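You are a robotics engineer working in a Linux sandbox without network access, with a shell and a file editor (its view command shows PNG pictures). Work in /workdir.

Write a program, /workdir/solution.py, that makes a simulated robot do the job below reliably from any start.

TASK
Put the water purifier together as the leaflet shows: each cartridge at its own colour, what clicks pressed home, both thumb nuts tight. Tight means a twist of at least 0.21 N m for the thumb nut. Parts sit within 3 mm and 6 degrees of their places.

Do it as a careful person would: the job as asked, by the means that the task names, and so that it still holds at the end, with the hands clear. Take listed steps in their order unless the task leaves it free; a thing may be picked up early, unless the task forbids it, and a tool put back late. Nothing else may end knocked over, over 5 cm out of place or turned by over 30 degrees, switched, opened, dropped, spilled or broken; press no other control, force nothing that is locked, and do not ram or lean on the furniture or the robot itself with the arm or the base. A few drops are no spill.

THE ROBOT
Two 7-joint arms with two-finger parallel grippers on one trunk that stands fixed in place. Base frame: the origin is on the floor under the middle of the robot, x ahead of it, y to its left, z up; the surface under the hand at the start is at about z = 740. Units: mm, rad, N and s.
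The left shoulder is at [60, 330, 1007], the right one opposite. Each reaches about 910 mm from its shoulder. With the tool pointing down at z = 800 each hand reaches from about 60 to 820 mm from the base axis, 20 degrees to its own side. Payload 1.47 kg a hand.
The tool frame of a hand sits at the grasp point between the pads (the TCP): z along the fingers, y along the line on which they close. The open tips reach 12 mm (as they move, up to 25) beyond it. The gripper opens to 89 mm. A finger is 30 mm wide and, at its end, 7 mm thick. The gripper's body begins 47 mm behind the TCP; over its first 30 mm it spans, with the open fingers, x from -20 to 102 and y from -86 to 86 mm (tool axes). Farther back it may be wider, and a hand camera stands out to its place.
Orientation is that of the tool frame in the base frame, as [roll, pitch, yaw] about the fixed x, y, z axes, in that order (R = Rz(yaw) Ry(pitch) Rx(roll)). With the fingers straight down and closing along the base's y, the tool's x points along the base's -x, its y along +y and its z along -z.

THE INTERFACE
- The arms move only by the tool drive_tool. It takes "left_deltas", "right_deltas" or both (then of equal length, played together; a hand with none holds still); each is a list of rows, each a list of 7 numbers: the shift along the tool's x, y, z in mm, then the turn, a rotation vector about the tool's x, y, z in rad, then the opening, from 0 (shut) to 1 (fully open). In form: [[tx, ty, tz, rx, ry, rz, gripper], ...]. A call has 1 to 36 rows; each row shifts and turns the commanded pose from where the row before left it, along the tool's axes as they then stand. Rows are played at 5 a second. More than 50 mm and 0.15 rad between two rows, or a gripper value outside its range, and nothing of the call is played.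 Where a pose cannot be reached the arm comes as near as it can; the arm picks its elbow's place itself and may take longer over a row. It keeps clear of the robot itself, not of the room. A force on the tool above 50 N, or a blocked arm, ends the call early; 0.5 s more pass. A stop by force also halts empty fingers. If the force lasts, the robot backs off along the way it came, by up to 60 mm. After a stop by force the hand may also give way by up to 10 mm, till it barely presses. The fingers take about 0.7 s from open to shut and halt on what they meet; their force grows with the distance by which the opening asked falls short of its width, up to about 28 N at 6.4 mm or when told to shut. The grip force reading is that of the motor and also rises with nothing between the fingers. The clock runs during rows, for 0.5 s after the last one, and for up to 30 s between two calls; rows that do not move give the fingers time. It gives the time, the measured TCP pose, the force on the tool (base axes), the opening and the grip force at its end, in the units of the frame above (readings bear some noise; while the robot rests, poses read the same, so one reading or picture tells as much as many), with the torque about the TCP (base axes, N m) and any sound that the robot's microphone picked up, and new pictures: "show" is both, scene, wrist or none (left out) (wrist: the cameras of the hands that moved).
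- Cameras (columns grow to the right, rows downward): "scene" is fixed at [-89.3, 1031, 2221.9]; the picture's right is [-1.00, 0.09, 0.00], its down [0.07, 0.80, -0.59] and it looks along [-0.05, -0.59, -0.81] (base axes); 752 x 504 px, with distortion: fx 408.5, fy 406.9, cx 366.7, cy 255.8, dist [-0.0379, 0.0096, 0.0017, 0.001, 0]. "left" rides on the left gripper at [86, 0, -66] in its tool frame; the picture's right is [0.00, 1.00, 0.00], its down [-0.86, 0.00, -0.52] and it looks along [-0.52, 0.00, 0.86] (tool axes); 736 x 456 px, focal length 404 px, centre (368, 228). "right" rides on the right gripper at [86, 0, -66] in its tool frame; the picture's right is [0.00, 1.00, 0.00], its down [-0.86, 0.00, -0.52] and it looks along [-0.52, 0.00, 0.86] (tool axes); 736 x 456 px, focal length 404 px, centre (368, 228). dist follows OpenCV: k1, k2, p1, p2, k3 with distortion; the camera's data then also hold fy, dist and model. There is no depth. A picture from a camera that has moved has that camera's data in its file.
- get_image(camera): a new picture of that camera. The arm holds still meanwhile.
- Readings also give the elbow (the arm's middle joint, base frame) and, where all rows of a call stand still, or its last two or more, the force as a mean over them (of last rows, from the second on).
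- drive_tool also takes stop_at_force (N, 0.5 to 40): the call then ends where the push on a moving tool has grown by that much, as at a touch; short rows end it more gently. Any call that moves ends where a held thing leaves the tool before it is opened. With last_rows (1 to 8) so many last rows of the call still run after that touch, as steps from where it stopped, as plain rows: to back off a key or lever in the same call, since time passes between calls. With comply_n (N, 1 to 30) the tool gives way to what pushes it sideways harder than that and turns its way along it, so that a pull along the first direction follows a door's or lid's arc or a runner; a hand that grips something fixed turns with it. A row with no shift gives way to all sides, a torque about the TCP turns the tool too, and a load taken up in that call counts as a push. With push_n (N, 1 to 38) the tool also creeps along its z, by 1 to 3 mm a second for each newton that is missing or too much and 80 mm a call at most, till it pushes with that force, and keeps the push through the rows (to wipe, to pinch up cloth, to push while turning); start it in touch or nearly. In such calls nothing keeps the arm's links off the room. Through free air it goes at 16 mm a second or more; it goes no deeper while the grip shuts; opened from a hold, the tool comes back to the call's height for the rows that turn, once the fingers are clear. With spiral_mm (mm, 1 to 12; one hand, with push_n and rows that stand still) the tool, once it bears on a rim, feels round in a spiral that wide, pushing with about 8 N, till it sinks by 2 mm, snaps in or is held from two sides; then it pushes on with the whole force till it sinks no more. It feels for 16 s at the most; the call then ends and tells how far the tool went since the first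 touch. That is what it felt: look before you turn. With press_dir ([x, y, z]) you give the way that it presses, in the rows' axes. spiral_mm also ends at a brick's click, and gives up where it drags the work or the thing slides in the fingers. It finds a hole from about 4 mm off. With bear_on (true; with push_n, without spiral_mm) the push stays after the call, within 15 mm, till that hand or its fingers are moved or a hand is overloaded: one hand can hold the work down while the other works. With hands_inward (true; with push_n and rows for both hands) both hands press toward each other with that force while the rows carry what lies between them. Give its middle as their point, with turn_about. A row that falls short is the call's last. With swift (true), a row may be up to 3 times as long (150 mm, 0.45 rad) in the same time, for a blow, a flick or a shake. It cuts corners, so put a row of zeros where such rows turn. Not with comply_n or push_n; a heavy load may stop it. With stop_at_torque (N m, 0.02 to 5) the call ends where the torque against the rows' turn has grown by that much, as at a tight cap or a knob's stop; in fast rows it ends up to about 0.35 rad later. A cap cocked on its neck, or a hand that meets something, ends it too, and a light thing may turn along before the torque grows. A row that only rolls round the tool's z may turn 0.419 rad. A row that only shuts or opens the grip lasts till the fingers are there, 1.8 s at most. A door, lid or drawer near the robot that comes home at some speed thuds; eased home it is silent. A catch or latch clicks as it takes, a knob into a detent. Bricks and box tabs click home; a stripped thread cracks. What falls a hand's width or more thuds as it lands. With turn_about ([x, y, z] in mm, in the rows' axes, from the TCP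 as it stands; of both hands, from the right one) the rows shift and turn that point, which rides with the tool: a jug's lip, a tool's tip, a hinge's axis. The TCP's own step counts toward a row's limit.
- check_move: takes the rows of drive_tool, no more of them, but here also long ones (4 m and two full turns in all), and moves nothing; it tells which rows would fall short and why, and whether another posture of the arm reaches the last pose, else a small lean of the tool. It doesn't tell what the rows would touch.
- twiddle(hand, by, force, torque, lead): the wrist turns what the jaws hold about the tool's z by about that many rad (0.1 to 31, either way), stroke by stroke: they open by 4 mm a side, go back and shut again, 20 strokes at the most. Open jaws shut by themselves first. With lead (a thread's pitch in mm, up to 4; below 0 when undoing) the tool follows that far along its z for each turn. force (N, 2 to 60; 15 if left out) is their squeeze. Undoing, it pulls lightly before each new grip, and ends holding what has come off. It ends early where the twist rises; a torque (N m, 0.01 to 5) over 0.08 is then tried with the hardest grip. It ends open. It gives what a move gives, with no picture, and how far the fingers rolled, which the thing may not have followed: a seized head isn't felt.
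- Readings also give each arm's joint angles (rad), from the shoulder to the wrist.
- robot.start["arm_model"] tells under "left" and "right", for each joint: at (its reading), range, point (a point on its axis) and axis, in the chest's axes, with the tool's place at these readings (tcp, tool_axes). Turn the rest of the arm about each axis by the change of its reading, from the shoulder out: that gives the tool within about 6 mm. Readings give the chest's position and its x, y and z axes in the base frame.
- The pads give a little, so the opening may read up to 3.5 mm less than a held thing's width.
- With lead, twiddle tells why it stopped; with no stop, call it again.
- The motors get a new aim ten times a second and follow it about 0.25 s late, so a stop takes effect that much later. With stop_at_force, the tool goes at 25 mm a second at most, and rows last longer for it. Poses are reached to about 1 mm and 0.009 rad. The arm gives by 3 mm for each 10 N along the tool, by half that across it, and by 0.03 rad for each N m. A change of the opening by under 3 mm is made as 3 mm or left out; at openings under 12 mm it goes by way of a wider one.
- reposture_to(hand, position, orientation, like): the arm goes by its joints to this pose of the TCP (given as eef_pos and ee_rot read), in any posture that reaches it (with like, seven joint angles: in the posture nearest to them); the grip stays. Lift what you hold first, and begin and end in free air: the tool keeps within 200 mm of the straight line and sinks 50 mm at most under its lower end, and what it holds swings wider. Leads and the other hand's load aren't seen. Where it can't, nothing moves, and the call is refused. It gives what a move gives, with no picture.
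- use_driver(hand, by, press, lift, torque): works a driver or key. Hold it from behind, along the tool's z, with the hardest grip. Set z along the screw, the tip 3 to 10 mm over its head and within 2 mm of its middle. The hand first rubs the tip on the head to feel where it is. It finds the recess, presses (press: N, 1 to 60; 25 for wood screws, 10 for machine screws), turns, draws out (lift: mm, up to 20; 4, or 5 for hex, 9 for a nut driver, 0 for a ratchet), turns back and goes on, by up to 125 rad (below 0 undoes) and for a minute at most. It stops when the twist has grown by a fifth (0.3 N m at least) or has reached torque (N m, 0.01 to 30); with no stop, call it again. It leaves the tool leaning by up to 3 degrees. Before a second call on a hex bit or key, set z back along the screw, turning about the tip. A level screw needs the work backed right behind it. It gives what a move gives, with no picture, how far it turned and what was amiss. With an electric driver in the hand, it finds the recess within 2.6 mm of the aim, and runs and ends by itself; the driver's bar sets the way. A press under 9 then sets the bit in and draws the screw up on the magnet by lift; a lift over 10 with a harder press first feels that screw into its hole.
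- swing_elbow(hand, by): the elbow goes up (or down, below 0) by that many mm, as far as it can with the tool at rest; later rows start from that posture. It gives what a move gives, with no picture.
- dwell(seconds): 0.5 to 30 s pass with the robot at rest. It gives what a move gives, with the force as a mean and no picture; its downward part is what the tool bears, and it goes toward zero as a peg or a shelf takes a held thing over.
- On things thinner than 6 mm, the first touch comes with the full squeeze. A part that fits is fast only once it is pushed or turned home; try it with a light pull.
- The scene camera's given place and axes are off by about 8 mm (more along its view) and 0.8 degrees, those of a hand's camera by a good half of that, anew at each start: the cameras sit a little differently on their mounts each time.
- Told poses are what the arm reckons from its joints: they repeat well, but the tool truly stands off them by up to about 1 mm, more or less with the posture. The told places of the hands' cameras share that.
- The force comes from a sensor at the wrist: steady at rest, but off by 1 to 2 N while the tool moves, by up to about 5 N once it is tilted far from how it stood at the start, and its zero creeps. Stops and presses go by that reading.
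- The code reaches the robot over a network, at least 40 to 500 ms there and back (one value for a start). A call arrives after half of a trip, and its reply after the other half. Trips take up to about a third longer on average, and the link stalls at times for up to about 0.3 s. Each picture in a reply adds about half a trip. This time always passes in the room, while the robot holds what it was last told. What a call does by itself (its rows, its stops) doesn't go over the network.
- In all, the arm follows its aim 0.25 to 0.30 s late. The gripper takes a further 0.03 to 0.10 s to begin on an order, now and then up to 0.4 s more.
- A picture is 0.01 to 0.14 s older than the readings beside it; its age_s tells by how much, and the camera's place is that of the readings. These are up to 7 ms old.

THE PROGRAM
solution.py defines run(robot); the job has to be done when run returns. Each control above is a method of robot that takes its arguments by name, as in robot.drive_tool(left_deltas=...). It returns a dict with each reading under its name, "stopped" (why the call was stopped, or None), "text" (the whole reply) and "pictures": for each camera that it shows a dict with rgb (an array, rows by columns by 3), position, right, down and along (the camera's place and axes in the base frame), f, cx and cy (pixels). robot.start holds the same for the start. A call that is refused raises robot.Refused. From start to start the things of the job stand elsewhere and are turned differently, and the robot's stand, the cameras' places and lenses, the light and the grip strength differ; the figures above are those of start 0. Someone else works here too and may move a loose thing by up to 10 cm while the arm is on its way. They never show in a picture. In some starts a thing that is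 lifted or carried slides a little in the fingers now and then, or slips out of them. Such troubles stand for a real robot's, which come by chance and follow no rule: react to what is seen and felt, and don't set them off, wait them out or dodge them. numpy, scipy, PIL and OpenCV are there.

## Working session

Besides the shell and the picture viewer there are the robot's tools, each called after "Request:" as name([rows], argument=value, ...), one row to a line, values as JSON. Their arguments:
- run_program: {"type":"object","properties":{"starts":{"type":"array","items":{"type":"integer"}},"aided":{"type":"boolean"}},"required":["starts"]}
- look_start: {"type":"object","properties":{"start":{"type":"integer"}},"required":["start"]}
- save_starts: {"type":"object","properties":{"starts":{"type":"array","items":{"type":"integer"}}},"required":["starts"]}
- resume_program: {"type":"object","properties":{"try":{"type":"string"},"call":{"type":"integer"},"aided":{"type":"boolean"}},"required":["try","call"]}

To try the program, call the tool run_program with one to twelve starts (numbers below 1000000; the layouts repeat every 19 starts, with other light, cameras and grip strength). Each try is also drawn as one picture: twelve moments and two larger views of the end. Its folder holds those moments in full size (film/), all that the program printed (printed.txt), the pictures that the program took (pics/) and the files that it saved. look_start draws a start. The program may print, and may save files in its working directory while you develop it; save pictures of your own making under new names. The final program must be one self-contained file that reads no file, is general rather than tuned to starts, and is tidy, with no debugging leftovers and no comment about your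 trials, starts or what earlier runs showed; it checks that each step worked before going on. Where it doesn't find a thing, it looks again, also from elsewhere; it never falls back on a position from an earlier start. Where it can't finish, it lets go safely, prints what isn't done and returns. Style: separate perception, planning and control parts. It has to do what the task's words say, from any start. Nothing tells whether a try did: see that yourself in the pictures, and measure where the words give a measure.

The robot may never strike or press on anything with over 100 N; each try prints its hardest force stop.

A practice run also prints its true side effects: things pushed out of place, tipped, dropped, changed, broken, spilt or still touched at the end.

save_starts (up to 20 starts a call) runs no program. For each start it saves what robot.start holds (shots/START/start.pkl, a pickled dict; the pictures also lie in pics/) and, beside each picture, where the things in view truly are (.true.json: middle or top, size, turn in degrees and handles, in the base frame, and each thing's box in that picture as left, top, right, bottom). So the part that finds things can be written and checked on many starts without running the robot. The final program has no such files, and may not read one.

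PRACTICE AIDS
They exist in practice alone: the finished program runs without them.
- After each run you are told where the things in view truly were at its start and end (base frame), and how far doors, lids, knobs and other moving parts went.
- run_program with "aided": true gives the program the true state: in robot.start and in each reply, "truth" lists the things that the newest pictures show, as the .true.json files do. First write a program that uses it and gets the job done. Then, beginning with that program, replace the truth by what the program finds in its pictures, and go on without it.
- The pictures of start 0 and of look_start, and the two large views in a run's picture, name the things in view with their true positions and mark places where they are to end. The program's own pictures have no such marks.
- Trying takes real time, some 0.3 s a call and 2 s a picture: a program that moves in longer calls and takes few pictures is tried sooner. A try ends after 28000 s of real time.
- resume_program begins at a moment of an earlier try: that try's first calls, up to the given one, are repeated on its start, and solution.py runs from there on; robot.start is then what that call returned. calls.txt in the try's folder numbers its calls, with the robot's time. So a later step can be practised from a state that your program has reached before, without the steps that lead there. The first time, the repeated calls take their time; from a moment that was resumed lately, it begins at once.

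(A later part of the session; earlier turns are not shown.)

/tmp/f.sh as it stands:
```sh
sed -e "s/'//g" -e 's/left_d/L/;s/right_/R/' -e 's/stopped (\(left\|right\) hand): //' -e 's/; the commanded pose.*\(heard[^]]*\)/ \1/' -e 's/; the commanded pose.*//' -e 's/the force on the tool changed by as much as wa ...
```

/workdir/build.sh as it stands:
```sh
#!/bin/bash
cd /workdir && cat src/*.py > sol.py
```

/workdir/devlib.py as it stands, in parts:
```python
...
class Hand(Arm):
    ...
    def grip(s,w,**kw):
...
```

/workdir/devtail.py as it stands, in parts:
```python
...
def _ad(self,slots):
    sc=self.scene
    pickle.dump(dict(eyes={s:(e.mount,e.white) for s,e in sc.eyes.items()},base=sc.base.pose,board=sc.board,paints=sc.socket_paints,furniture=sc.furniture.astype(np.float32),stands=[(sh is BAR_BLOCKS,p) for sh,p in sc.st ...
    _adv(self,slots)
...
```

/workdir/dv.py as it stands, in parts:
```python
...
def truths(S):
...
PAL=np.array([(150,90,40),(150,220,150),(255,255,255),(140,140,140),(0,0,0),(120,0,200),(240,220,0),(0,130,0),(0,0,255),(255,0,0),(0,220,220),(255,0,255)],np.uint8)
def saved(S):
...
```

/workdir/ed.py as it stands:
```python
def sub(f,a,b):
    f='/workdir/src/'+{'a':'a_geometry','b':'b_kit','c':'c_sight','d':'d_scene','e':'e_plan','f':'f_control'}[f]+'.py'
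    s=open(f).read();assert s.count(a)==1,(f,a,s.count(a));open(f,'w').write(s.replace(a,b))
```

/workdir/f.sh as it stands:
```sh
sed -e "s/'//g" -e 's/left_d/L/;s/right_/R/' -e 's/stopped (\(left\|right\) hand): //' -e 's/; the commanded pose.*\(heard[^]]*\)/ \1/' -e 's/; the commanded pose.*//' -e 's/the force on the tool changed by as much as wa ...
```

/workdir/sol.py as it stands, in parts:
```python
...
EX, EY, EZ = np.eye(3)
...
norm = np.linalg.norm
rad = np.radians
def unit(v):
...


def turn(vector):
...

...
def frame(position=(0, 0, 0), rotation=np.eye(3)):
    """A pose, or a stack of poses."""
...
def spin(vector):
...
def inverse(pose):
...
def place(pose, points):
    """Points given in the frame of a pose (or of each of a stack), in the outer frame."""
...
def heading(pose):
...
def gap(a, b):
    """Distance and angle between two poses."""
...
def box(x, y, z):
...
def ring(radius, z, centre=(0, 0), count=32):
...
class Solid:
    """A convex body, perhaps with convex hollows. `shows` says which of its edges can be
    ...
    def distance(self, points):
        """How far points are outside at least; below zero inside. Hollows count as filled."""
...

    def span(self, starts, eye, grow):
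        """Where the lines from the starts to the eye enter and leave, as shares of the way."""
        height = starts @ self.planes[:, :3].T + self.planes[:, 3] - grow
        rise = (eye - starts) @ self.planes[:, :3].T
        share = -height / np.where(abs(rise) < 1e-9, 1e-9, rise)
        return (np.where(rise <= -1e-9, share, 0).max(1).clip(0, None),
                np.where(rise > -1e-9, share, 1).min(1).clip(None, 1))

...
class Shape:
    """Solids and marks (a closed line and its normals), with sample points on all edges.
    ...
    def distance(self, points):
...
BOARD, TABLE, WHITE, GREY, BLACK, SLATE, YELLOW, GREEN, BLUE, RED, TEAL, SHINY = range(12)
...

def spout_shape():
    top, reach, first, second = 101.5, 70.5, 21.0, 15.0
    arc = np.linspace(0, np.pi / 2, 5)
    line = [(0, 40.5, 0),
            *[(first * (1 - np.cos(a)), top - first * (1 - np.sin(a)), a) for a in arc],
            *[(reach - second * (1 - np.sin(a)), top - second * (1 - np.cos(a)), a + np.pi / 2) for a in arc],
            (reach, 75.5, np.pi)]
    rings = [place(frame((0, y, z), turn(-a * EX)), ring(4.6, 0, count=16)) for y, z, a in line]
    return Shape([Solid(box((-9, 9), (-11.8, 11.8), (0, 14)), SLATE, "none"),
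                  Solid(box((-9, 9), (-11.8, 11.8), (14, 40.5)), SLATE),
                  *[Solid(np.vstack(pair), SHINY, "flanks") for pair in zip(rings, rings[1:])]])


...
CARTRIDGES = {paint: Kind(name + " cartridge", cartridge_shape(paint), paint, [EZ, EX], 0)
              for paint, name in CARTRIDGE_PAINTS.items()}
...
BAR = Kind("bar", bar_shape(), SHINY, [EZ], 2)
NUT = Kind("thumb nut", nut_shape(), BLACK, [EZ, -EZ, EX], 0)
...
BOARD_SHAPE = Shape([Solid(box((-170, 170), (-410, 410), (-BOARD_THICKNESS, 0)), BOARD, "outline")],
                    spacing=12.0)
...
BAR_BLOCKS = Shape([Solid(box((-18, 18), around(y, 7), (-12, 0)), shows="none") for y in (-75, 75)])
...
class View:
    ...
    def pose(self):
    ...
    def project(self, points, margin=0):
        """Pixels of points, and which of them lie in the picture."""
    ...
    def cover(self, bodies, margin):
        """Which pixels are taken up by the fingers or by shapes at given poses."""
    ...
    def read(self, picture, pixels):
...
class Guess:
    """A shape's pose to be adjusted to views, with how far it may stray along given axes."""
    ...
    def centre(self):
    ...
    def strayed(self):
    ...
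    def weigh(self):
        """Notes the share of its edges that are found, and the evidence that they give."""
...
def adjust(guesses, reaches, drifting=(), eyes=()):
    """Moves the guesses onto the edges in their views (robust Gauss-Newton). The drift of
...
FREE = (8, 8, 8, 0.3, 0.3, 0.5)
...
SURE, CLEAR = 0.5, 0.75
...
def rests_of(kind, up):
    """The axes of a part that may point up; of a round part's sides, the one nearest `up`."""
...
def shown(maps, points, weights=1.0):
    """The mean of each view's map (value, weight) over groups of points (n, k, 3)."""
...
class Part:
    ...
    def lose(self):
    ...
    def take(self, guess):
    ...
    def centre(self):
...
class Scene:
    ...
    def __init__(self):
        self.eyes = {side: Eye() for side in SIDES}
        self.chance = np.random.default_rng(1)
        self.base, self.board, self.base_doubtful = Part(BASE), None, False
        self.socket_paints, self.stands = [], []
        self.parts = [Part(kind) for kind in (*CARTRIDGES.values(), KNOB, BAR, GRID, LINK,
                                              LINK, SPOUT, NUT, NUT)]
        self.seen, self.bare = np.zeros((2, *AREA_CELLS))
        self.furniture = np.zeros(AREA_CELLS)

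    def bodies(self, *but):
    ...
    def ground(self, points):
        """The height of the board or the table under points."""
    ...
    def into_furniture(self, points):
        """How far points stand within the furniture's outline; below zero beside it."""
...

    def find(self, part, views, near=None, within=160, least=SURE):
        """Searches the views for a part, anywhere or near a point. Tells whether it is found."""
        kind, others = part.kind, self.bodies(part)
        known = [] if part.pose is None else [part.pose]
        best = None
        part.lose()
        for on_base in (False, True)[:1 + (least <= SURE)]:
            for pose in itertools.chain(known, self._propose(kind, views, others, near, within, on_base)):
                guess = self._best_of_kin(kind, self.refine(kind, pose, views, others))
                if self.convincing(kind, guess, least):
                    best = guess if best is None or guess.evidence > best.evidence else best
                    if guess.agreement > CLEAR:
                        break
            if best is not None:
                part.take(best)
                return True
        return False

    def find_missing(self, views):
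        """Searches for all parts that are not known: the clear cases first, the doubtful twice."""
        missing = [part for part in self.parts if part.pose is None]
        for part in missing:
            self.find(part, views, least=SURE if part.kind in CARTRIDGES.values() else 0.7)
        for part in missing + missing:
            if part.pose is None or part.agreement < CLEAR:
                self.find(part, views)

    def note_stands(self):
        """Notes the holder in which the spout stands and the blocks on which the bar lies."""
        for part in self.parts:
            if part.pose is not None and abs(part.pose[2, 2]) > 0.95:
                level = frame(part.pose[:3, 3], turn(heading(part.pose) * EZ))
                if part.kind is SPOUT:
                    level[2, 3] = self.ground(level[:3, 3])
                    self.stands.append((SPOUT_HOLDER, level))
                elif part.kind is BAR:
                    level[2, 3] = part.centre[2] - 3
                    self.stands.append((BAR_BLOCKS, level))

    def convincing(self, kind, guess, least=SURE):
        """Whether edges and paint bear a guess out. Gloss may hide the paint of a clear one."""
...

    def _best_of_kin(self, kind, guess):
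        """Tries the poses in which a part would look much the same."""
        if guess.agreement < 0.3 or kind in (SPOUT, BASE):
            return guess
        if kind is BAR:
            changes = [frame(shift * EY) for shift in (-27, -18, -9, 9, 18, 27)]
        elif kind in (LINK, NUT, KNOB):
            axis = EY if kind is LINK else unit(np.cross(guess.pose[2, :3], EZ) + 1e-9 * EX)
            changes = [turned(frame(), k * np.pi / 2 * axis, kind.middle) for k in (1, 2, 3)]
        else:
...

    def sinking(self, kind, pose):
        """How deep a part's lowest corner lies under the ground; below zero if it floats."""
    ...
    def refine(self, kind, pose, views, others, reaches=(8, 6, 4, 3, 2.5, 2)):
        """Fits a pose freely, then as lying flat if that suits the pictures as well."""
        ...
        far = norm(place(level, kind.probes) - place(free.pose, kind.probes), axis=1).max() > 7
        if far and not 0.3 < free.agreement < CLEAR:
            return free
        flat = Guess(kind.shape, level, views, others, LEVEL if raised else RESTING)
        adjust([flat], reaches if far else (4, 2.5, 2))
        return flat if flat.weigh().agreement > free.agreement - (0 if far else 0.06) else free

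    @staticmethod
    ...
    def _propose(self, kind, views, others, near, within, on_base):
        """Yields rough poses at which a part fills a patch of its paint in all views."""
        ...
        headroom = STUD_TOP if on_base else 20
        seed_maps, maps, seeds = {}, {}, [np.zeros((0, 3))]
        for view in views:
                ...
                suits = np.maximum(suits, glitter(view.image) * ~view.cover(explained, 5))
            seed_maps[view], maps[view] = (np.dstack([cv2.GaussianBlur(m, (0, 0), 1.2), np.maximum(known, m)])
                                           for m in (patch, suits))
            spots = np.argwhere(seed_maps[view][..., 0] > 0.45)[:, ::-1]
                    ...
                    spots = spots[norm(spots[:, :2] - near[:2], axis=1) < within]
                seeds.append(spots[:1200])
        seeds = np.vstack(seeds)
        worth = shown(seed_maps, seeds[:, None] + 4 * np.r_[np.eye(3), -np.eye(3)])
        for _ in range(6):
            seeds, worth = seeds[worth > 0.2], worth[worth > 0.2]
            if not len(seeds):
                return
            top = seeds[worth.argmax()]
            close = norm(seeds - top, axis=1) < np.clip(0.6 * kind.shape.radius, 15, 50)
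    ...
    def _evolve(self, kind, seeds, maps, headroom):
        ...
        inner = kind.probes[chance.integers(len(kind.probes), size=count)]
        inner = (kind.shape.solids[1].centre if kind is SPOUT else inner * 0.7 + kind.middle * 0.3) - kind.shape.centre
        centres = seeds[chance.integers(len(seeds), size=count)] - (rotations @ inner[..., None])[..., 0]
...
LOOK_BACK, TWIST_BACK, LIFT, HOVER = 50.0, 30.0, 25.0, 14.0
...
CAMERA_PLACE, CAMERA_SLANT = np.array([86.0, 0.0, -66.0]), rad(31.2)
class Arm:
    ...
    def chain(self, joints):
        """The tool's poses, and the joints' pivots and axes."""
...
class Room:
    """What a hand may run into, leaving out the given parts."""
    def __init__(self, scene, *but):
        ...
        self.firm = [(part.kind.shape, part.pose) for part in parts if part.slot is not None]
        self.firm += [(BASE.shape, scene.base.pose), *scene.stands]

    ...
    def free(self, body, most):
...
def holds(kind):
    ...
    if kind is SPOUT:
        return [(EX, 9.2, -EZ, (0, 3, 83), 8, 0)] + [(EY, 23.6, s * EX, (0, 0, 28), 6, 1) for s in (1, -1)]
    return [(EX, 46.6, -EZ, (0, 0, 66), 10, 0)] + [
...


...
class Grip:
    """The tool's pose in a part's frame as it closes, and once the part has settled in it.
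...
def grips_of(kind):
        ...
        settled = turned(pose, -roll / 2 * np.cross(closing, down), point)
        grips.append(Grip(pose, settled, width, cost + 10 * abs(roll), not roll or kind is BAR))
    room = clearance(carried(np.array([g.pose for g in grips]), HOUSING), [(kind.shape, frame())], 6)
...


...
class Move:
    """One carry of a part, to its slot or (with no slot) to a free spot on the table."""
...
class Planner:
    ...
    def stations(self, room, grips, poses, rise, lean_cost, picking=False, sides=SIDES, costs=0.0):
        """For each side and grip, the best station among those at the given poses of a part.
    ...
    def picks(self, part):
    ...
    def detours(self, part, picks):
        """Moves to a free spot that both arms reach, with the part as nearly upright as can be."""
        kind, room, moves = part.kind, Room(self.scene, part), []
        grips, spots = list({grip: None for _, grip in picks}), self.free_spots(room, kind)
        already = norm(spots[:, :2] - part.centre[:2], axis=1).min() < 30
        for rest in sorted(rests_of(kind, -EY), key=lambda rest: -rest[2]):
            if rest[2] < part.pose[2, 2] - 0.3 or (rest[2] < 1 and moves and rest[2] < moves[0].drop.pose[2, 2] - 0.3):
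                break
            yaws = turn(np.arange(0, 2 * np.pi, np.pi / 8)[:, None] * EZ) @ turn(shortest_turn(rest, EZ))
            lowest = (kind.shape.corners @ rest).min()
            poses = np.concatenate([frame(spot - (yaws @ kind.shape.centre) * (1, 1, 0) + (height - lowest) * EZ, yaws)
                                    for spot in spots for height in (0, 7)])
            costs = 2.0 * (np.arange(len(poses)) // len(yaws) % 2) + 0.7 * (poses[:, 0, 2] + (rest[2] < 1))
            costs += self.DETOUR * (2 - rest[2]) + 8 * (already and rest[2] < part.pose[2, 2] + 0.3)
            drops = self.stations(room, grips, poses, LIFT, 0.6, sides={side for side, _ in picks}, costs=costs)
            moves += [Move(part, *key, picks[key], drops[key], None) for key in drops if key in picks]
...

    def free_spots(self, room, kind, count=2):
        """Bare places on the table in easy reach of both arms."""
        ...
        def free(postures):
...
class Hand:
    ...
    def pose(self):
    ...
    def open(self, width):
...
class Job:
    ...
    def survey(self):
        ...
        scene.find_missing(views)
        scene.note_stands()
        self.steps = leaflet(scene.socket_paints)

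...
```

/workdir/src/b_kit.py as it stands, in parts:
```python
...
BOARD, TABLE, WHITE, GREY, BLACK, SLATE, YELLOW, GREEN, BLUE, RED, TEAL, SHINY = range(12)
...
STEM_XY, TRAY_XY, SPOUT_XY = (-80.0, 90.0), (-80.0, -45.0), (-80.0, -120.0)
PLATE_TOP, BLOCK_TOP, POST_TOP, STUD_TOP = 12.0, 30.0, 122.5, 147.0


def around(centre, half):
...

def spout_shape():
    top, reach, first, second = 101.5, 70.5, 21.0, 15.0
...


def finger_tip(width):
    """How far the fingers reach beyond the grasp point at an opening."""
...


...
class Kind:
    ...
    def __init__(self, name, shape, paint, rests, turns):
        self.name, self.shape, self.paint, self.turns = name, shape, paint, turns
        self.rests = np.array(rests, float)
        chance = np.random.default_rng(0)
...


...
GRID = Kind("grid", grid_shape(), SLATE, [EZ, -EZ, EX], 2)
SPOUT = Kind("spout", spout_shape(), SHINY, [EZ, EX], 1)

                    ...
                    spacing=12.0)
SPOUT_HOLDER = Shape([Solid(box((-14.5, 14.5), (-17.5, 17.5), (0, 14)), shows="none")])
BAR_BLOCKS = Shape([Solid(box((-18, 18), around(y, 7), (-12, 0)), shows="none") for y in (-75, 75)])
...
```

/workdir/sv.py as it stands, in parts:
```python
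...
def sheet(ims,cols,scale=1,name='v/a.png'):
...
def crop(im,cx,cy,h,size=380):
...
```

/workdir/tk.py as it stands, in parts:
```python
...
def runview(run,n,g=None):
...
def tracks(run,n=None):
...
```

View /workdir/v/a.png

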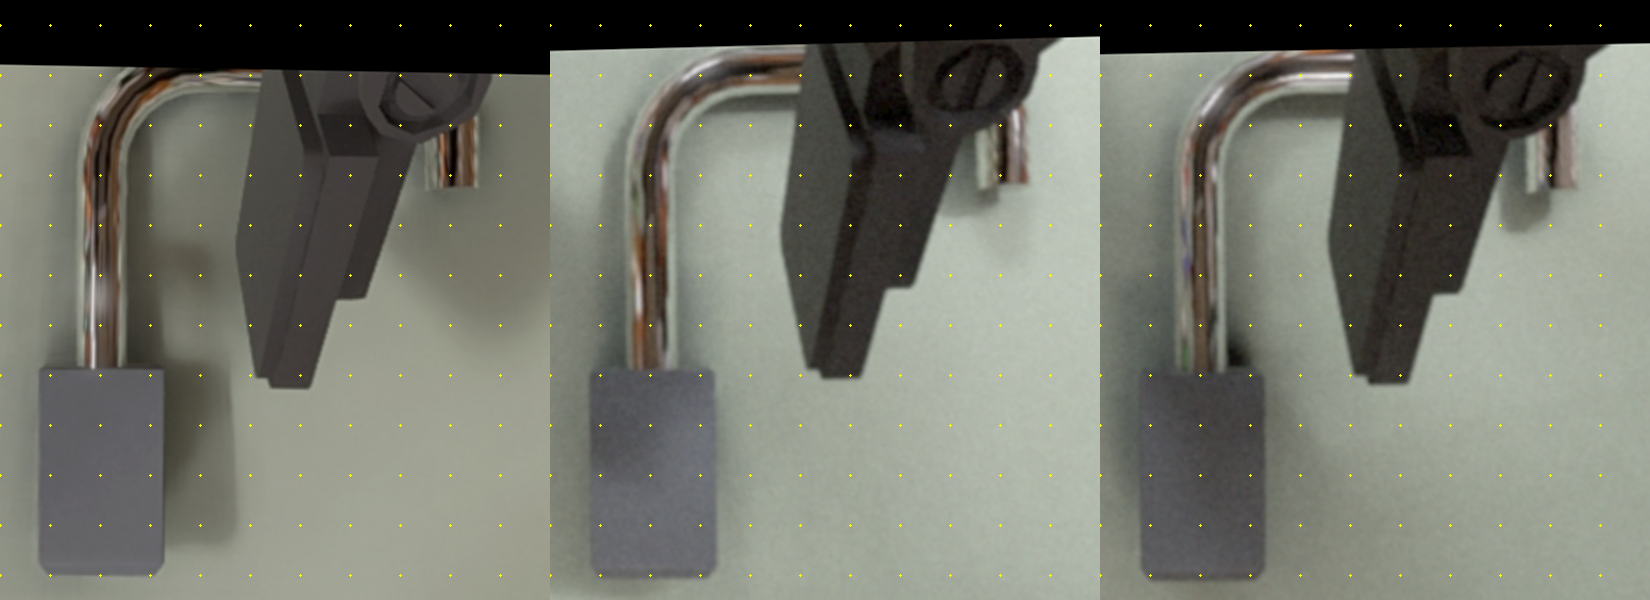

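```bash
cd /workdir; git status >/dev/null 2>&1 || (git init -q . && printf 'runs/\nshots/\ndata/\nsc/\nv/\n*.pkl\n__pycache__\n' > .gitignore); git add src *.sh devtail.py >/dev/null 2>&1; git -c user.name=a -c user.email=a@b commit -qm "before spout rework" ; python - <<'E'
from ed import sub
s=open('src/b_kit.py').read()
a=s.index('def spout_shape');b=s.index('def finger_tip')
s=s[:a]+'''def spout_shape(top=101.0, reach=71.5, first=21.0, second=15.0, tip=77.0, radius=4.9):
    arc = np.linspace(0, np.pi / 2, 5)
    line = [(0, 40, 0),
            *[(first * (1 - np.cos(a)), top - first * (1 - np.sin(a)), a) for a in arc],
            *[(reach - second * (1 - np.sin(a)), top - second * (1 - np.cos(a)), a + np.pi / 2) for a in arc],
            (reach, tip, np.pi)]
    rings = [place(frame((0, y, z), turn(-a * EX)), ring(radius, 0, count=16)) for y, z, a in line]
    shape = Shape([Solid(box((-9, 9), (-11.9, 11.9), (0, 40)), SLATE),
                   *[Solid(np.vstack(pair), SHINY, "flanks") for pair in zip(rings, rings[1:])]])
    shape.faint |= shape.points[:, 2] < SOCKET_DEPTH
    return shape


'''+s[b:]
open('src/b_kit.py','w').write(s)
sub('b','12.0, 30.0, 122.5, 147.0\n','12.0, 30.0, 122.5, 147.0\nSOCKET_DEPTH = 14.0\n')
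sub('b','self.rests = np.array(rests, float)','self.rests = unit(np.array(rests, float))')
sub('b','SHINY, [EZ, EX], 1)','SHINY, [(0, -0.07, 1), (0, -0.76, 0.65), (1, -0.03, -0.05), (-1, -0.03, -0.05)], 1)')
sub('b','''(0, 14)), shows="none")])''','''(0, SOCKET_DEPTH)), shows="none",
                            hollows=[box((-9.5, 9.5), (-12.5, 12.5), (-2, 20))])])''')
sub('d','kind.shape.solids[1].centre if kind is SPOUT','kind.middle + 7 * EZ if kind is SPOUT')
E
./build.sh; cat > t17.py <<'E'
from tk import *
from scipy.optimize import minimize
items=[]
for S in range(19,38):
    sc,V=saved(S);T=[t for t in truths(S) if t['name']=='spout'][0]
    R=turn(-rad(4)*EX)
    P=frame(np.array(T['centre'])-R@np.array([0,32.5,53]),R)
    V=[v for v in V if v.project(place(P,SPOUT.probes))[1].all()]
    G=Guess(SPOUT.shape,P,V,[(SPOUT_HOLDER,frame([*P[:2,3],749]))],FREE);adjust([G],(5,4,3,2.5,2));G.weigh()
    s=G.strayed();print(S,T['tilt'],T['yaw'],len(V),round(G.agreement,2),s[:3],np.degrees(s[3:]),G.pose[:3,3]-sc.base.pose[:3,3])
    if S%2: items.append((G.pose,V,G.others))
for k in (500,522,568,603,683,642,626,746,417,426):
    for _,g,sc,part in tracks('027',k):
        if part.kind is SPOUT: items.append((g['pose'],[runview('027',k,g)],[]))
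def ev(x):
    sh=spout_shape(*x);t=0
    for P,V,o in items:
        G=Guess(sh,P,V,o,FREE,lenient=True);adjust([G],(4,3,2));t+=G.weigh().agreement
    return t/len(items)
x=np.array([101,71.5,21,15,77,4.9]);b=ev(x);print(b)
for it in range(2):
  for i,st in enumerate((.7,.7,2,2,1,.2)):
    r=[(ev(x+d*st*np.eye(6)[i]),d) for d in (-1,1)];print(i,np.round([r[0][0],b,r[1][0]],3),end='; ')
    if max(r)[0]>b: b=max(r)[0];x=x+max(r)[1]*st*np.eye(6)[i]
  print(x,b)
E
OMP_NUM_THREADS=1 python t17.py
```

```text
19 4 -90.0 3 0.76 [-1.29 -0.55 -0.49] [ 1.31  0.05 -0.21] [ -41.14 -349.66    0.29]
20 4 -90.0 3 0.79 [0.27 0.21 0.86] [ 1.33 -0.23 -0.22] [ -39.72 -349.97    0.3 ]
21 4 -90.0 2 0.82 [-0.41 -0.78 -1.1 ] [ 1.75 -0.18 -0.37] [ -40.61 -349.6    -0.36]
22 4 -90.0 3 0.78 [-0.19  0.03  0.24] [ 1.41 -0.23 -0.18] [ -40.07 -349.67   -0.17]
23 4 -90.0 3 0.75 [-1.47 -0.6   0.06] [ 1.08  0.01 -0.26] [ -40.82 -349.84    0.42]
24 4 -90.0 3 0.77 [-0.03 -0.25  0.11] [ 1.25 -0.13 -0.1 ] [ -40.02 -349.97   -0.11]
25 4 -90.0 4 0.8 [ 0.13 -0.4   0.96] [ 1.62  0.03 -0.16] [ -40.22 -349.57    0.44]
26 4 -90.0 3 0.8 [-0.12  0.09  1.47] [1.38 0.21 0.03] [ -40.55 -349.79    0.76]
27 4 -90.0 3 0.81 [-0.45  0.3  -1.06] [ 1.36 -0.47 -0.37] [ -39.99 -349.94   -0.46]
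28 4 -90.0 4 0.75 [-0.87 -0.78 -0.41] [ 2.11  0.02 -0.14] [ -40.72 -349.25   -0.48]
29 4 -90.0 3 0.76 [-0.52 -0.21  0.14] [ 1.41 -0.2  -0.31] [ -40.25 -349.84    0.43]
30 4 -90.0 3 0.81 [-0.75 -0.61  0.41] [ 1.46 -0.21 -0.31] [ -40.43 -349.96   -0.23]
31 4 -90.0 4 0.78 [-0.23 -0.26  0.5 ] [ 1.94 -0.15 -0.3 ] [ -39.87 -349.27    0.32]
32 4 -90.0 4 0.73 [ 0.3  -0.57  0.02] [ 1.01 -0.19 -0.1 ] [ -39.85 -350.02    0.83]
33 4 -90.0 4 0.79 [ 0.   -0.01  0.53] [0.74 0.46 0.39] [ -40.55 -350.32    0.32]
34 4 -90.0 3 0.82 [-0.65  0.3  -0.11] [ 1.27 -0.15 -0.3 ] [ -40.48 -349.58    0.71]
35 4 -90.0 3 0.81 [-0.4   0.07 -0.49] [0.62 0.01 0.  ] [ -40.41 -350.29    0.5 ]
36 4 -90.0 3 0.76 [-0.23 -0.51  0.38] [ 1.24 -0.06 -0.24] [ -40.24 -349.75    0.25]
37 4 -90.0 4 0.76 [-0.97 -0.25 -1.13] [ 1.38 -0.11 -0.46] [ -40.63 -349.65    0.18]
0.8504801179155195
0 [0.83 0.85 0.84]; 1 [0.85 0.85 0.85]; 2 [0.86 0.85 0.84]; 3 [0.85 0.86 0.86]; 4 [0.86 0.86 0.86]; 5 [0.86 0.86 0.84]; [101.   70.8  19.   15.   77.    4.9] 0.8624919984387441
0 [0.84 0.86 0.86]; 1 [0.86 0.86 0.85]; 2 [0.83 0.86 0.85]; 3 [0.85 0.86 0.86]; 4 [0.86 0.86 0.86]; 5 [0.86 0.86 0.84]; [101.   70.8  19.   15.   77.    4.9] 0.8624919984387441bash: git: command not found
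bash: git: command not found
```

```bash
cd /workdir; mkdir -p bak; cp sol.py bak/sol_027.py; python - <<'E'
from ed import sub
sub('b','''def spout_shape(top=101.0, reach=71.5, first=21.0, second=15.0, tip=77.0, radius=4.9):
''','''def spout_shape():
    top, reach, first, second = 101.0, 71.0, 19.5, 15.0
''')
sub('b','(reach, tip, np.pi)','(reach, 77, np.pi)')
sub('b','ring(radius, 0, count=16)) for y, z, a','ring(4.9, 0, count=16)) for y, z, a')
sub('b','(0, -0.07, 1)','(0, -0.055, 1)')
sub('a','''    def span(self, starts''','''    def contains(self, points, depth):
        """Which points lie at least so deep in the material."""
        return np.all([self.distance(points) < -depth,
                       *[hollow.distance(points) > depth for hollow in self.hollows]], 0)

    def span(self, starts''')
# plausibility
sub('d','''    def _best_of_kin(self, kind, guess):''','''    def possible(self, kind, pose, others):
        """Whether a part could stay in a pose: it has to lie flat on the ground or bear on
        something, and must not stand within anything."""
        probes, points, back = place(pose, kind.probes), place(pose, kind.shape.points), inverse(pose)
        sunk = self.sinking(kind, pose)
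        within, borne = np.zeros(len(probes), bool), self.into_furniture(points).max() > -5
        for shape, at in [*others, *self.stands]:
            if norm(place(at, shape.centre) - place(pose, kind.shape.centre)) < shape.radius + kind.shape.radius + 4:
                within |= np.any([s.contains(place(inverse(at), probes), 1.5) for s in shape.solids], 0)
                borne |= shape.distance(place(inverse(at), points)).min() < 3.5
                borne |= kind.shape.distance(place(back @ at, shape.corners)).min() < 3.5
        borne |= kind.shape.distance(place(back @ self.board, BOARD_SHAPE.points)).min() < 4
        flat = (rests_of(kind, pose[2, :3]) @ pose[2, :3]).max() > 0.99
        return sunk < 4 and within.mean() < 0.15 and (borne or (flat and sunk > (-18 if kind is BAR else -3)))

    def _best_of_kin(self, kind, guess):''')
sub('d','''        if far and not 0.3 < free.agreement < CLEAR:
            return free
''','''        possible = self.possible(kind, free.pose, others)
        if far and (free.agreement < 0.3 or (free.agreement > CLEAR and possible)):
            return free
''')
sub('d','''        return flat if flat.weigh().agreement > free.agreement - (0 if far else 0.06) else free''',
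'''        flat.weigh()
        return free if possible and free.agreement > flat.agreement + (0 if far else 0.06) else flat''')
sub('d','''within=160, least=SURE):
        """Searches the views for a part, anywhere or near a point. Tells whether it is found."""
        kind, others = part.kind, self.bodies(part)
        known = [] if part.pose is None else [part.pose]
        best = None
        part.lose()
        for on_base in (False, True)[:1 + (least <= SURE)]:
            for pose in itertools.chain(known, self._propose(kind, views, others, near, within, on_base)):
                guess = self._best_of_kin(kind, self.refine(kind, pose, views, others))
                if self.convincing(kind, guess, least):
                    best = guess if best is None or guess.evidence > best.evidence else best
                    if guess.agreement > CLEAR:
                        break
            if best is not None:
                part.take(best)
                return True
        return False
''','''within=160, least=SURE, hints=()):
        """Searches the views for a part, anywhere or near a point. Tells whether it is found."""
        kind, others, best = part.kind, self.bodies(part), None
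        hints = [*hints] + [part.pose] * (part.pose is not None)
        part.lose()
        proposals = [self._propose(kind, views, others, near, within, on_base)
                     for on_base in (False, True)[:1 + self.surveyed]]
        for pose in itertools.chain(hints, *proposals):
            guess = self._best_of_kin(kind, self.refine(kind, pose, views, others))
            if self.convincing(kind, guess, least) and self.possible(kind, guess.pose, others):
                best = guess if best is None or guess.evidence > best.evidence else best
                if guess.agreement > CLEAR:
                    break
        if best is not None:
            part.take(best)
        return best is not None
''')
sub('d','''        self.socket_paints, self.stands = [], []
''','''        self.socket_paints, self.stands, self.surveyed = [], [], False
''')
sub('d','''            if part.pose is None or part.agreement < CLEAR:
                self.find(part, views)
''','''            if part.pose is None or part.agreement < CLEAR:
                self.find(part, views)
        self.surveyed = True
''')
sub('d','''    def note_stands(self):
        """Notes the holder in which the spout stands and the blocks on which the bar lies."""
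        for part in self.parts:
            if part.pose is not None and abs(part.pose[2, 2]) > 0.95:
                level = frame(part.pose[:3, 3], turn(heading(part.pose) * EZ))
                if part.kind is SPOUT:
                    level[2, 3] = self.ground(level[:3, 3])
                    self.stands.append((SPOUT_HOLDER, level))
                elif part.kind is BAR:
                    level[2, 3] = part.centre[2] - 3
                    self.stands.append((BAR_BLOCKS, level))
''','''    def note_stand(self, part):
        """Notes the holder in which the spout stands, or the blocks on which the bar lies."""
        shape = {SPOUT: SPOUT_HOLDER, BAR: BAR_BLOCKS}.get(part.kind)
        if shape and part.pose is not None and abs(part.pose[2, 2]) > 0.95 and shape not in self.stands:
            level = frame(part.pose[:3, 3], turn(heading(part.pose) * EZ))
            level[2, 3] = self.ground(level[:3, 3]) if part.kind is SPOUT else part.centre[2] - 3
            self.stands[shape] = level
''')
sub('d','self.socket_paints, self.stands, self.surveyed = [], [], False','self.socket_paints, self.stands, self.surveyed = [], {}, False')
sub('d','[*others, *self.stands]','[*others, *self.stands.items()]')
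sub('e','*scene.stands]','*scene.stands.items()]')
sub('d','''        self.surveyed = True
''','''        for part in missing:
            self.note_stand(part)
        self.surveyed = True
''')
sub('f','''        scene.note_stands()
''','')
# spout grips
sub('e','''[(EX, 9.2, -EZ, (0, 3, 83), 8, 0)] + [(EY, 23.6, s * EX, (0, 0, 28), 6, 1) for s in (1, -1)]''',
'''[(EX, 10, -EZ, (0, 0, 50.5), 8, 0), (EX, 10, -EZ, (0, 0, 72), 8, 1.5)] + [
            (EY, 23.8, s * EX, (0, 0, 30), 6, 2) for s in (1, -1)]''')
sub('e','''        grips.append(Grip(pose, settled, width, cost + 10 * abs(roll), not roll or kind is BAR))''',
'''        blind = kind is SPOUT and place(pose, CAMERA_PLACE)[1] > 30
        grips.append(Grip(pose, settled, width, cost + 10 * abs(roll) + 3 * blind, not roll or kind is BAR))''')
sub('e','''        kind, room, moves = part.kind, Room(self.scene, part), []
        grips, spots = list({grip: None for _, grip in picks}), self.free_spots(room, kind)
''','''        kind, room, moves = part.kind, Room(self.scene, part), []
        grips, sides = list({grip: None for _, grip in picks}), {side for side, _ in picks}
        if kind is SPOUT and SPOUT_HOLDER in self.scene.stands:
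            holder = self.scene.stands[SPOUT_HOLDER]
            costs = self.DETOUR + 8 * (gap(part.pose, holder)[0] < 5)
            drops = self.stations(room, [grip for grip in grips if grip.exact], np.array([holder, holder @ spin(np.pi * EZ)]),
                                  LIFT, 0.6, sides=sides, costs=costs)
            moves = [Move(part, *key, picks[key], drops[key], None) for key in drops if key in picks]
            if moves:
                return moves
        spots = self.free_spots(room, kind)
''')
sub('e','sides={side for side, _ in picks}, costs=costs)','sides=sides, costs=costs)')
E
sed -i 's/stands=\[(sh is BAR_BLOCKS,p) for sh,p in sc.stands\]/stands=[(sh is BAR_BLOCKS,p) for sh,p in sc.stands.items()]/; s/sc.stands=\[(BAR_BLOCKS if b else SPOUT_HOLDER,p) for b,p in d\[.stands.\]\]/sc.stands={(BAR_BLOCKS if b else SPOUT_HOLDER):p for b,p in d["stands"]};sc.surveyed=True/' devtail.py; grep -n stands devtail.py p1.py dv.py | cut -c1-60; ./build.sh; (OMP_NUM_THREADS=1 python t3.py 19 20 21 22 23 24 25 26 27 28 > o1.txt & OMP_NUM_THREADS=1 python t3.py 29 30 31 32 33 34 35 36 37 > o2.txt; wait); cat o1.txt o2.txt | bash f.sh
```

```text
devtail.py:50:    pickle.dump(dict(eyes={s:(e.mount,e.white)
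devtail.py:58:    sc.stands={(BAR_BLOCKS if b else SPOUT_HOL
p1.py:6:    sc,V=saved(S);sc.note_stands();pl=Planner(sc,sta
19 True [9.23 0.14] t 29
20 True [9.5 0.85] 
 LOST thumb nut t 22.6
21 True [10.06 0.03] t 41.6
22 True [9.59 0.78] 
 grid err [-0.06 0.24 -3.41] tilt 11/11 agree 0.81 t 9.8
23 True [9.59 0.01] t 23
24 True [9.34 0.49] t 10.4
25 True [9.87 0.34] t 17.1
26 True [9.95 0.64] t 19.1
27 True [9.76 1.38] 
 LOST thumb nut t 13.4
28 True [9.06 0.67] t 14.6
29 True [9.35 0.6 ] 
 LOST thumb nut t 20.1
30 True [ 9.17 -0.04] t 9.4
31 True [9.02 0.95] 
 red cartridge err [ -4.31 -10.06 -0.62] tilt 90/90 agree 0.69 t 43.1
32 True [9.82 0.24] t 23.5
33 True [10.91 0.75] t 14
34 True [10.06 0.76] t 19.3
35 True [9.59 0.71] 
 LOST thumb nut t 12.2
36 True [ 9.3 -0.04] t 10.2
37 True [8.96 0.73] 
 link err [-0.55 -0.16 -0.97] tilt 6/0 agree 0.79 t 29.2
```

```bash
cd /workdir; cat > t18.py <<'E'
from dv import *
ims=[]
for S in map(int,sys.argv[2:]):
    sc,V=saved(S);kind=globals()[sys.argv[1]] if sys.argv[1]!='RED' else CARTRIDGES[RED]
    for T in [t for t in truths(S) if {'NUT':'nut','RED':'mineral'}[sys.argv[1]] in t['name']]:
        c=np.array(T['centre'])
        if any(p.pose is not None and p.kind is kind and norm(p.centre-c)<4 for p in sc.parts): continue
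        W=[v for v in V if v.project(c)[1]];print(S,T,len(W))
        for v in W[:3]:
            x,y=v.project(c)[0];ims.append(crop(v.image,int(x),int(y),50 if kind is NUT else 90,200));ims.append(crop(PAL[v.paints],int(x),int(y),50 if kind is NUT else 90,200))
sheet(ims,6)
E
python t18.py NUT 20 27 29 35 | cut -c1-150
```

```text
20 {'name': 'thumb nut', 'centre': [438.0, 132.0, 747.0], 'size': [30.0, 30.0, 15.0], 'yaw': 175.0, 'tilt': 0, 'foot_top_z': [740.0, 755.0]} 7
27 {'name': 'thumb nut', 'centre': [388.0, 171.0, 747.0], 'size': [30.0, 30.0, 15.0], 'yaw': 18.0, 'tilt': 0, 'foot_top_z': [740.0, 755.0]} 3
29 {'name': 'thumb nut', 'centre': [441.0, 366.0, 747.0], 'size': [30.0, 30.0, 15.0], 'yaw': 3.0, 'tilt': 0, 'foot_top_z': [740.0, 755.0]} 3
35 {'name': 'thumb nut', 'centre': [394.0, 207.0, 747.0], 'size': [30.0, 30.0, 15.0], 'yaw': 5.0, 'tilt': 0, 'foot_top_z': [740.0, 755.0]} 4
```

View /workdir/v/a.png

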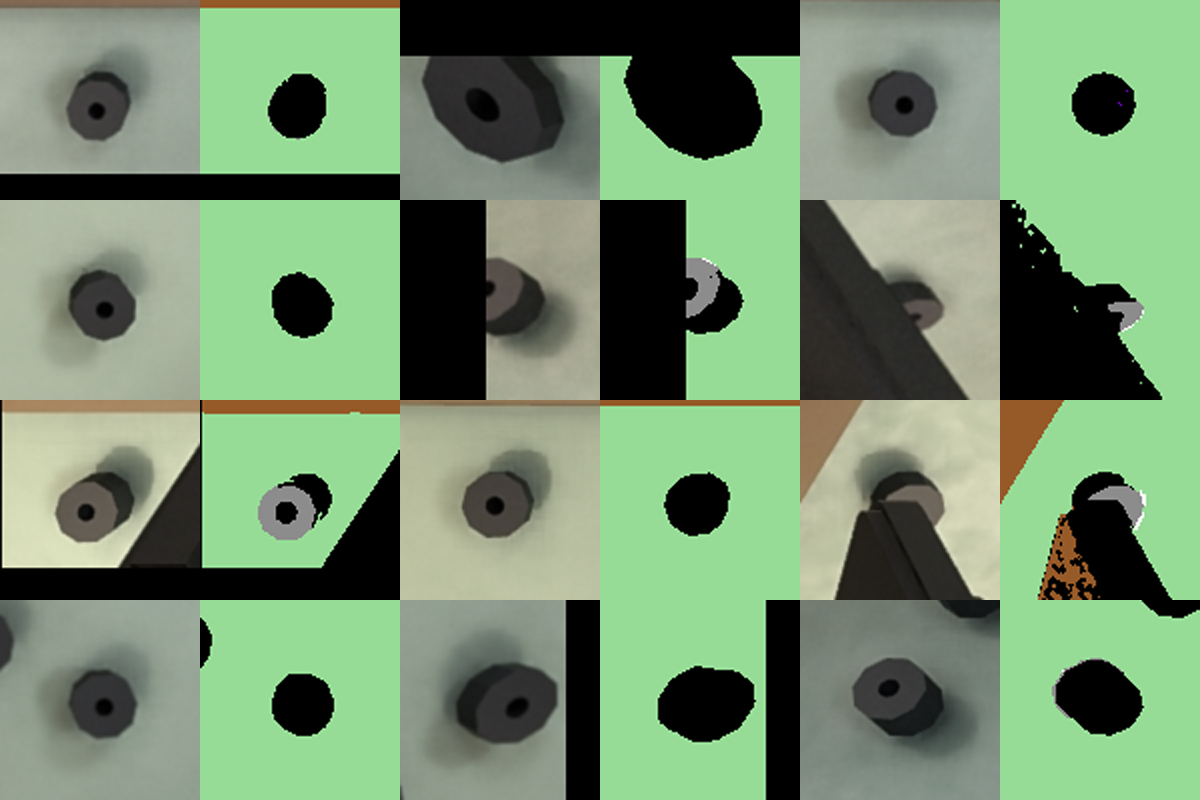

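```bash
cd /workdir; cat > t19.py <<'E'
from dv import *
for S in map(int,sys.argv[1:]):
    sc,V=saved(S);p=[p for p in sc.parts if p.pose is None][0];k=p.kind;o=sc.bodies(p)
    for pose in sc._propose(k,V,o,None,160,False):
        g=sc._best_of_kin(k,sc.refine(k,pose,V,o));print(S,place(pose,k.shape.centre),g.centre,g.pose[2,:3],round(g.agreement,2),sc.convincing(k,g),sc.possible(k,g.pose,o))
E
OMP_NUM_THREADS=1 python t19.py 20 27 29 35 | bash f.sh
```

```text
20 [575.74 372.06 759.02] [574.23 377.15 755.58] [-0.14 -0.88 0.46] 0.27 False False
20 [600.41 280.46 762.28] [596.64 285.23 754.34] [-0.06 -0.96 0.27] 0.23 False False
20 [509.05 450.31 776.59] [505.08 446.99 780.48] [ 0.32 -0.88 -0.35] 0.22 False False
20 [709.67 373.79 759.7 ] [711.49 377.34 756.03] [-0.43 0.77 0.46] 0.22 False False
20 [719.97 377.43 759.64] [718.89 380.01 753.67] [ 0.36 -0.81 -0.46] 0.3 False False
20 [508.15 453.75 776.55] [508.68 451.49 782.65] [0.32 0.95 0.06] 0.36 False True
27 [762.23 422.68 763.49] [764.88 427.15 757.19] [ 0.83 -0.06 -0.56] 0.35 False True
27 [560.38 501.93 774.72] [557.02 497.34 776.35] [ 0.66 -0.72 -0.24] 0.22 False False
27 [750.03 353.73 763.85] [756.43 356.42 756.39] [ 0. 0. -1.] 0.36 False False
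27 [716.62 251.94 763.85] [714.17 253.21 762.9 ] [-0.99 0.01 0.15] 0.4 False True
27 [ 299.18 -184.11 772.48] [ 300.1 -186.07 774.42] [0.66 0.11 0.74] 0.25 False False
29 [441.65 362.53 755.12] [440.32 366.55 747.77] [0. 0. 1.] 0.94 True True
29 [508.91 499.58 775.99] [509.52 496.84 774.34] [ 0.69 -0.69 -0.23] 0.22 False False
29 [635.71 421. 760.67] [635.85 427.37 755.69] [ 0.62 -0.57 0.54] 0.3 False False
29 [703.29 428.36 754.14] [697.46 415.07 756.67] [-0. -0. 1.] 0.34 False True
29 [ 255.15 -185.33 774.86] [ 256.68 -185.18 772.34] [ 0.18 -0.53 -0.83] 0.26 False False
29 [ 223.88 -264.13 753.78] [ 224.92 -265.89 747.68] [ 0. -0. -1.] 0.08 False True
35 [660. 426.28 763.34] [655.3 424.17 763.85] [ 1. -0.08 0. ] 0.24 False True
35 [629. 326.3 763.19] [627.29 327.97 763.91] [ 1. -0.01 -0. ] 0.43 False False
35 [654.51 425.15 763.36] [654.5 423.93 763.75] [ 0.88 -0.11 0.46] 0.29 False True
35 [ 218.88 -227.8 756.39] [ 217.42 -227.78 754.89] [-1. 0.05 -0. ] 0.23 False True
35 [ 222.47 -208.95 754.78] [ 222.48 -209.71 755.97] [-0.3 -0.53 0.79] 0.2 False False
```

```bash
cd /workdir; python - <<'E'
from ed import sub
sub('d','seeds.append(spots[:1200])','seeds.append(spots[:2500])')
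sub('d','''        for _ in range(6):
            seeds, worth''','''        seeds, worth = seeds[worth > 0.2], worth[worth > 0.2]
        worth *= 1 - 0.8 * shown(seed_maps, seeds[:, None] + ring(min(kind.shape.radius + 6, 40), 0, count=10))
        for _ in range(8):
            seeds, worth''')
sub('d','seeds, worth = seeds[worth > 0.2], worth[worth > 0.2]\n            if not','seeds, worth = seeds[worth > 0.15], worth[worth > 0.15]\n            if not')
E
./build.sh; (OMP_NUM_THREADS=1 python t3.py 19 20 21 22 23 24 25 26 27 28 > o1.txt & OMP_NUM_THREADS=1 python t3.py 29 30 31 32 33 34 35 36 37 > o2.txt; wait); cat o1.txt o2.txt | bash f.sh
```

```text
19 True [9.23 0.14] t 32.7
20 True [9.5 0.85] 
 LOST thumb nut t 19.8
21 True [10.06 0.03] t 56.1
22 True [9.59 0.78] t 15.6
23 True [9.59 0.01] t 28
24 True [9.34 0.49] t 14.2
25 True [9.87 0.34] t 21.5
26 True [9.95 0.64] t 25.5
27 True [9.76 1.38] 
 link err [-0.68 0.71 -0.54] tilt 20/15 agree 0.85
 LOST thumb nut t 22.8
28 True [9.06 0.67] 
 grid err [-4.47 -1.96 -1.86] tilt 0/0 agree 0.83
 thumb nut err [ 0.53 -1.35 1.86] tilt 5/0 agree 0.76 t 18.5
29 True [9.35 0.6 ] t 22.5
30 True [ 9.17 -0.04] t 12.9
31 True [9.02 0.95] 
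 red cartridge err [ -4.23 -10.23 -0.52] tilt 90/90 agree 0.63 t 43.8
32 True [9.82 0.24] t 29.3
33 True [10.91 0.75] t 17.6
34 True [10.06 0.76] t 22.3
35 True [9.59 0.71] t 17.1
36 True [ 9.3 -0.04] t 26
37 True [8.96 0.73] 
 LOST thumb nut t 33.8
```

```bash
cd /workdir; cat > t20.py <<'E'
from dv import *
import sol
for S in map(int,sys.argv[1:]):
    sc,V=saved(S);p=[p for p in sc.parts if p.pose is None][0];k=p.kind;o=sc.bodies(p)
    c=[np.array(t['centre']) for t in truths(S) if 'nut' in t['name'] and not any(q.pose is not None and norm(q.centre-t['centre'])<4 for q in sc.parts)][0]
    print(S,c,'furn',sc.into_furniture(c[None]))
    for v in V:
        px,ins=v.project(c)
        if ins: print('  ',v.side,px,v.read(v.paints,v.project(c+4*np.r_[np.eye(3),-np.eye(3)])[0]),v.read(v.cover(o,2),px))
    e=sc._evolve
    def ev(kind,seeds,maps,h):
        r=e(kind,seeds,maps,h);print('   ev',len(seeds),seeds.mean(0),len(maps),round(r[0],2),r[1][:3,3]);return r
    sc._evolve=ev;list(sc._propose(k,V,o,None,160,False))
E
OMP_NUM_THREADS=1 python t20.py 20 27 37 | bash f.sh
```

```text
20 [438. 132. 747.] furn [-294.79]
 left [288.11 419.81] [4 4 4 4 4 4] False
 left [53.56 22.36] [4 4 4 4 4 4] False
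 left [451.35 254.62] [4 4 4 4 4 4] False
 left [670.42 116.14] [4 4 4 4 4 4] False
 right [164.52 416.98] [4 4 4 4 4 4] True
 right [128.2 66.96] [4 4 4 4 4 4] False
 right [525.96 379.89] [4 4 4 4 4 4] True
 ev 232 [600.6 284.68 754.64] 6 0.45 [600.34 289.54 766.55]
 ev 249 [576.89 377.26 752.29] 5 0.72 [568.65 366.63 756.95]
 ev 90 [695.08 380.65 750.58] 4 0.61 [714.93 383.43 762.56]
 ev 68 [502.91 449.98 795.23] 3 0.53 [501.48 447.99 773.04]
 ev 45 [688.01 372.31 760.93] 3 0.6 [706.7 368.91 755.75]
 ev 99 [ 253.47 -403.28 770.73] 3 0.62 [ 233.47 -420.41 769.15]
 ev 19 [868.49 597.15 758.72] 2 0.57 [886.98 601.03 748.67]
 ev 17 [ 237.67 -217.62 757.31] 2 0.62 [ 245.1 -239. 758.83]
27 [388. 171. 747.] furn [-120.92]
 left [465.74 366.29] [4 4 4 4 4 4] False
 right [ 7.97 103.84] [3 3 3 3 4 4] False
 right [637.79 374.44] [4 4 4 4 4 4] True
 ev 148 [748.11 350.7 754.69] 4 0.41 [741.3 355.36 762.5 ]
 ev 164 [766.74 418.26 764.59] 3 0.61 [761.2 429.48 764.81]
 ev 338 [715.21 256.26 763.67] 6 0.54 [723.78 256.28 763.85]
 ev 92 [555.66 503.14 794.24] 3 0.51 [565.38 504.36 777.21]
 ev 88 [313.6 378.29 789.96] 2 0.67 [288.36 389.68 766.04]
 ev 16 [379.69 164.94 748.34] 5 0.66 [387.54 172. 739.95]
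 ev 16 [294.93 396.56 795.63] 1 0.67 [276.72 392.73 774.76]
 ev 164 [593.42 351.2 754.33] 5 0.53 [587.87 332.42 763.85]
37 [491. 393. 756.] furn [-116.07]
 left [ 24.3 380.23] [4 4 4 4 4 4] False
 left [221.33 204.07] [4 4 4 4 4 4] False
 left [488.86 320.74] [3 3 4 3 3 3] False
 ev 294 [492.51 394.06 752.76] 5 0.77 [486.85 386.08 763.14]
 ev 156 [609.62 344.22 751.36] 5 0.61 [615.97 332.34 758.52]
 ev 177 [598.6 413.45 777.99] 4 0.57 [601.4 423.99 775.36]
 ev 61 [621.69 430.72 751.12] 4 0.57 [607.14 415.03 758.87]
 ev 467 [830.08 -40.1 787.16] 8 0.68 [853.69 -39.06 772.37]
 ev 58 [678.33 427.73 755.73] 4 0.39 [680.31 432.4 764.67]
 ev 62 [505.4 507.33 793.09] 3 0.51 [517.11 505.68 773.71]
 ev 48 [269.2 369.6 783.13] 2 0.6 [250.18 385.21 780.24]
```

```bash
cd /workdir; cat > t21.py <<'E'
from dv import *
import sol
sc,V=saved(20);p=[p for p in sc.parts if p.pose is None][0];k=p.kind;o=sc.bodies(p);c=np.array([438,132,747.])
sh=sol.shown;N=[0]
def spy(maps,points,w=1.0):
    r=sh(maps,points,w);N[0]+=1
    if N[0]<3:
        d=norm(points.mean(1)-c,axis=1)<12;print(len(points),d.sum(),np.sort(r[d])[::-1][:8],np.sort(r)[::-1][[0,10,100,1000]])
        print([round(float(sh({v:m},c[None,None]+4*np.r_[np.eye(3),-np.eye(3)])[0]),2) for v,m in maps.items()])
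    return r
sol.shown=spy
next(sc._propose(k,V,o,None,160,False));print([(q.kind.name,q.centre) for q in sc.parts if q.kind is NUT and q.pose is not None])
E
OMP_NUM_THREADS=1 python t21.py
```

```text
25379 320 [0.86 0.86 0.86 0.86 0.86 0.86 0.86 0.86] [0.91 0.89 0.86 0.75]
[0.71, 0.0, 0.71, 0.0, 0.71, 0.71, 0.0, 0.71, 0.0, 0.0, 0.0, 0.0]
20202 320 [0.22 0.21 0.21 0.2  0.2  0.2  0.2  0.2 ] [0.71 0.71 0.68 0.54]
[0.71, 0.0, 0.71, 0.0, 0.71, 0.71, 0.0, 0.71, 0.0, 0.0, 0.0, 0.0]
[('thumb nut', array([347.28, 283.55, 747.63]))]
```

```bash
cd /workdir; python - <<'E'
from ed import sub
sub('d','''        seed_maps, maps, seeds = {}, {}, [np.zeros((0, 3))]''','''        seed_maps, crowd_maps, maps, seeds = {}, {}, {}, [np.zeros((0, 3))]''')
sub('d','''            seed_maps[view], maps[view] = (np.dstack([cv2.GaussianBlur(m, (0, 0), 1.2), np.maximum(known, m)])
                                           for m in (patch, suits))''','''            seed_maps[view], crowd_maps[view], maps[view] = (
                np.dstack([cv2.GaussianBlur(m, (0, 0), 1.2), np.maximum(known, m)])
                for m in (patch, np.maximum(patch, 1 - known), suits))''')
sub('d','1 - 0.8 * shown(seed_maps, seeds[:, None] + ring(min(kind.shape.radius + 6, 40), 0, count=10))','1 - 0.7 * shown(crowd_maps, seeds[:, None] + ring(min(kind.shape.radius + 10, 40), 0, count=10))')
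sub('d','for _ in range(8):\n            seeds','for _ in range(10):\n            seeds')
E
./build.sh; OMP_NUM_THREADS=1 python t19.py 20 27 37 | bash f.sh | awk '{c[$1]++; if (c[$1]<4) print}'; python t18.py RED 31 | cut -c1-200
```

```text
20 [437.75 132.33 747.57] [437.97 132.32 747.76] [ 0. -0. 1.] 0.99 True True
20 [706.74 375.94 759.59] [715.81 378.09 763.99] [-0.83 -0.55 0. ] 0.25 False True
20 [572.52 369.88 761.71] [572.45 379.8 751.56] [ 0.52 -0.72 0.46] 0.28 False False
27 [559.68 501.79 774.9 ] [556.78 501.19 774.37] [ 0.72 -0.68 -0.16] 0.21 False False
27 [289.16 388.17 775.05] [290.88 389.26 773.33] [ 0.23 0.53 -0.81] 0.41 False True
27 [387.41 171.63 747.4 ] [387.41 171.91 747.46] [0. 0. 1.] 0.96 True True
37 [492.91 391.06 763.14] [495.23 399.1 763.13] [ 1. -0.01 0. ] 0.27 False True
37 [ 252.44 -357.88 773.32] [ 254.31 -359.45 771.44] [ 0.42 -0.39 -0.82] 0.29 False False
37 [250.91 385.46 771.96] [252.6 387.18 770.5 ] [ 0.43 -0.39 -0.81] 0.28 False False
31 {'name': 'mineral cartridge', 'centre': [685.0, 224.0, 772.0], 'size': [46.0, 46.0, 101.0], 'yaw': -19.0, 'tilt': 90, 'foot_top_z': [741.0, 803.0]} 5
```

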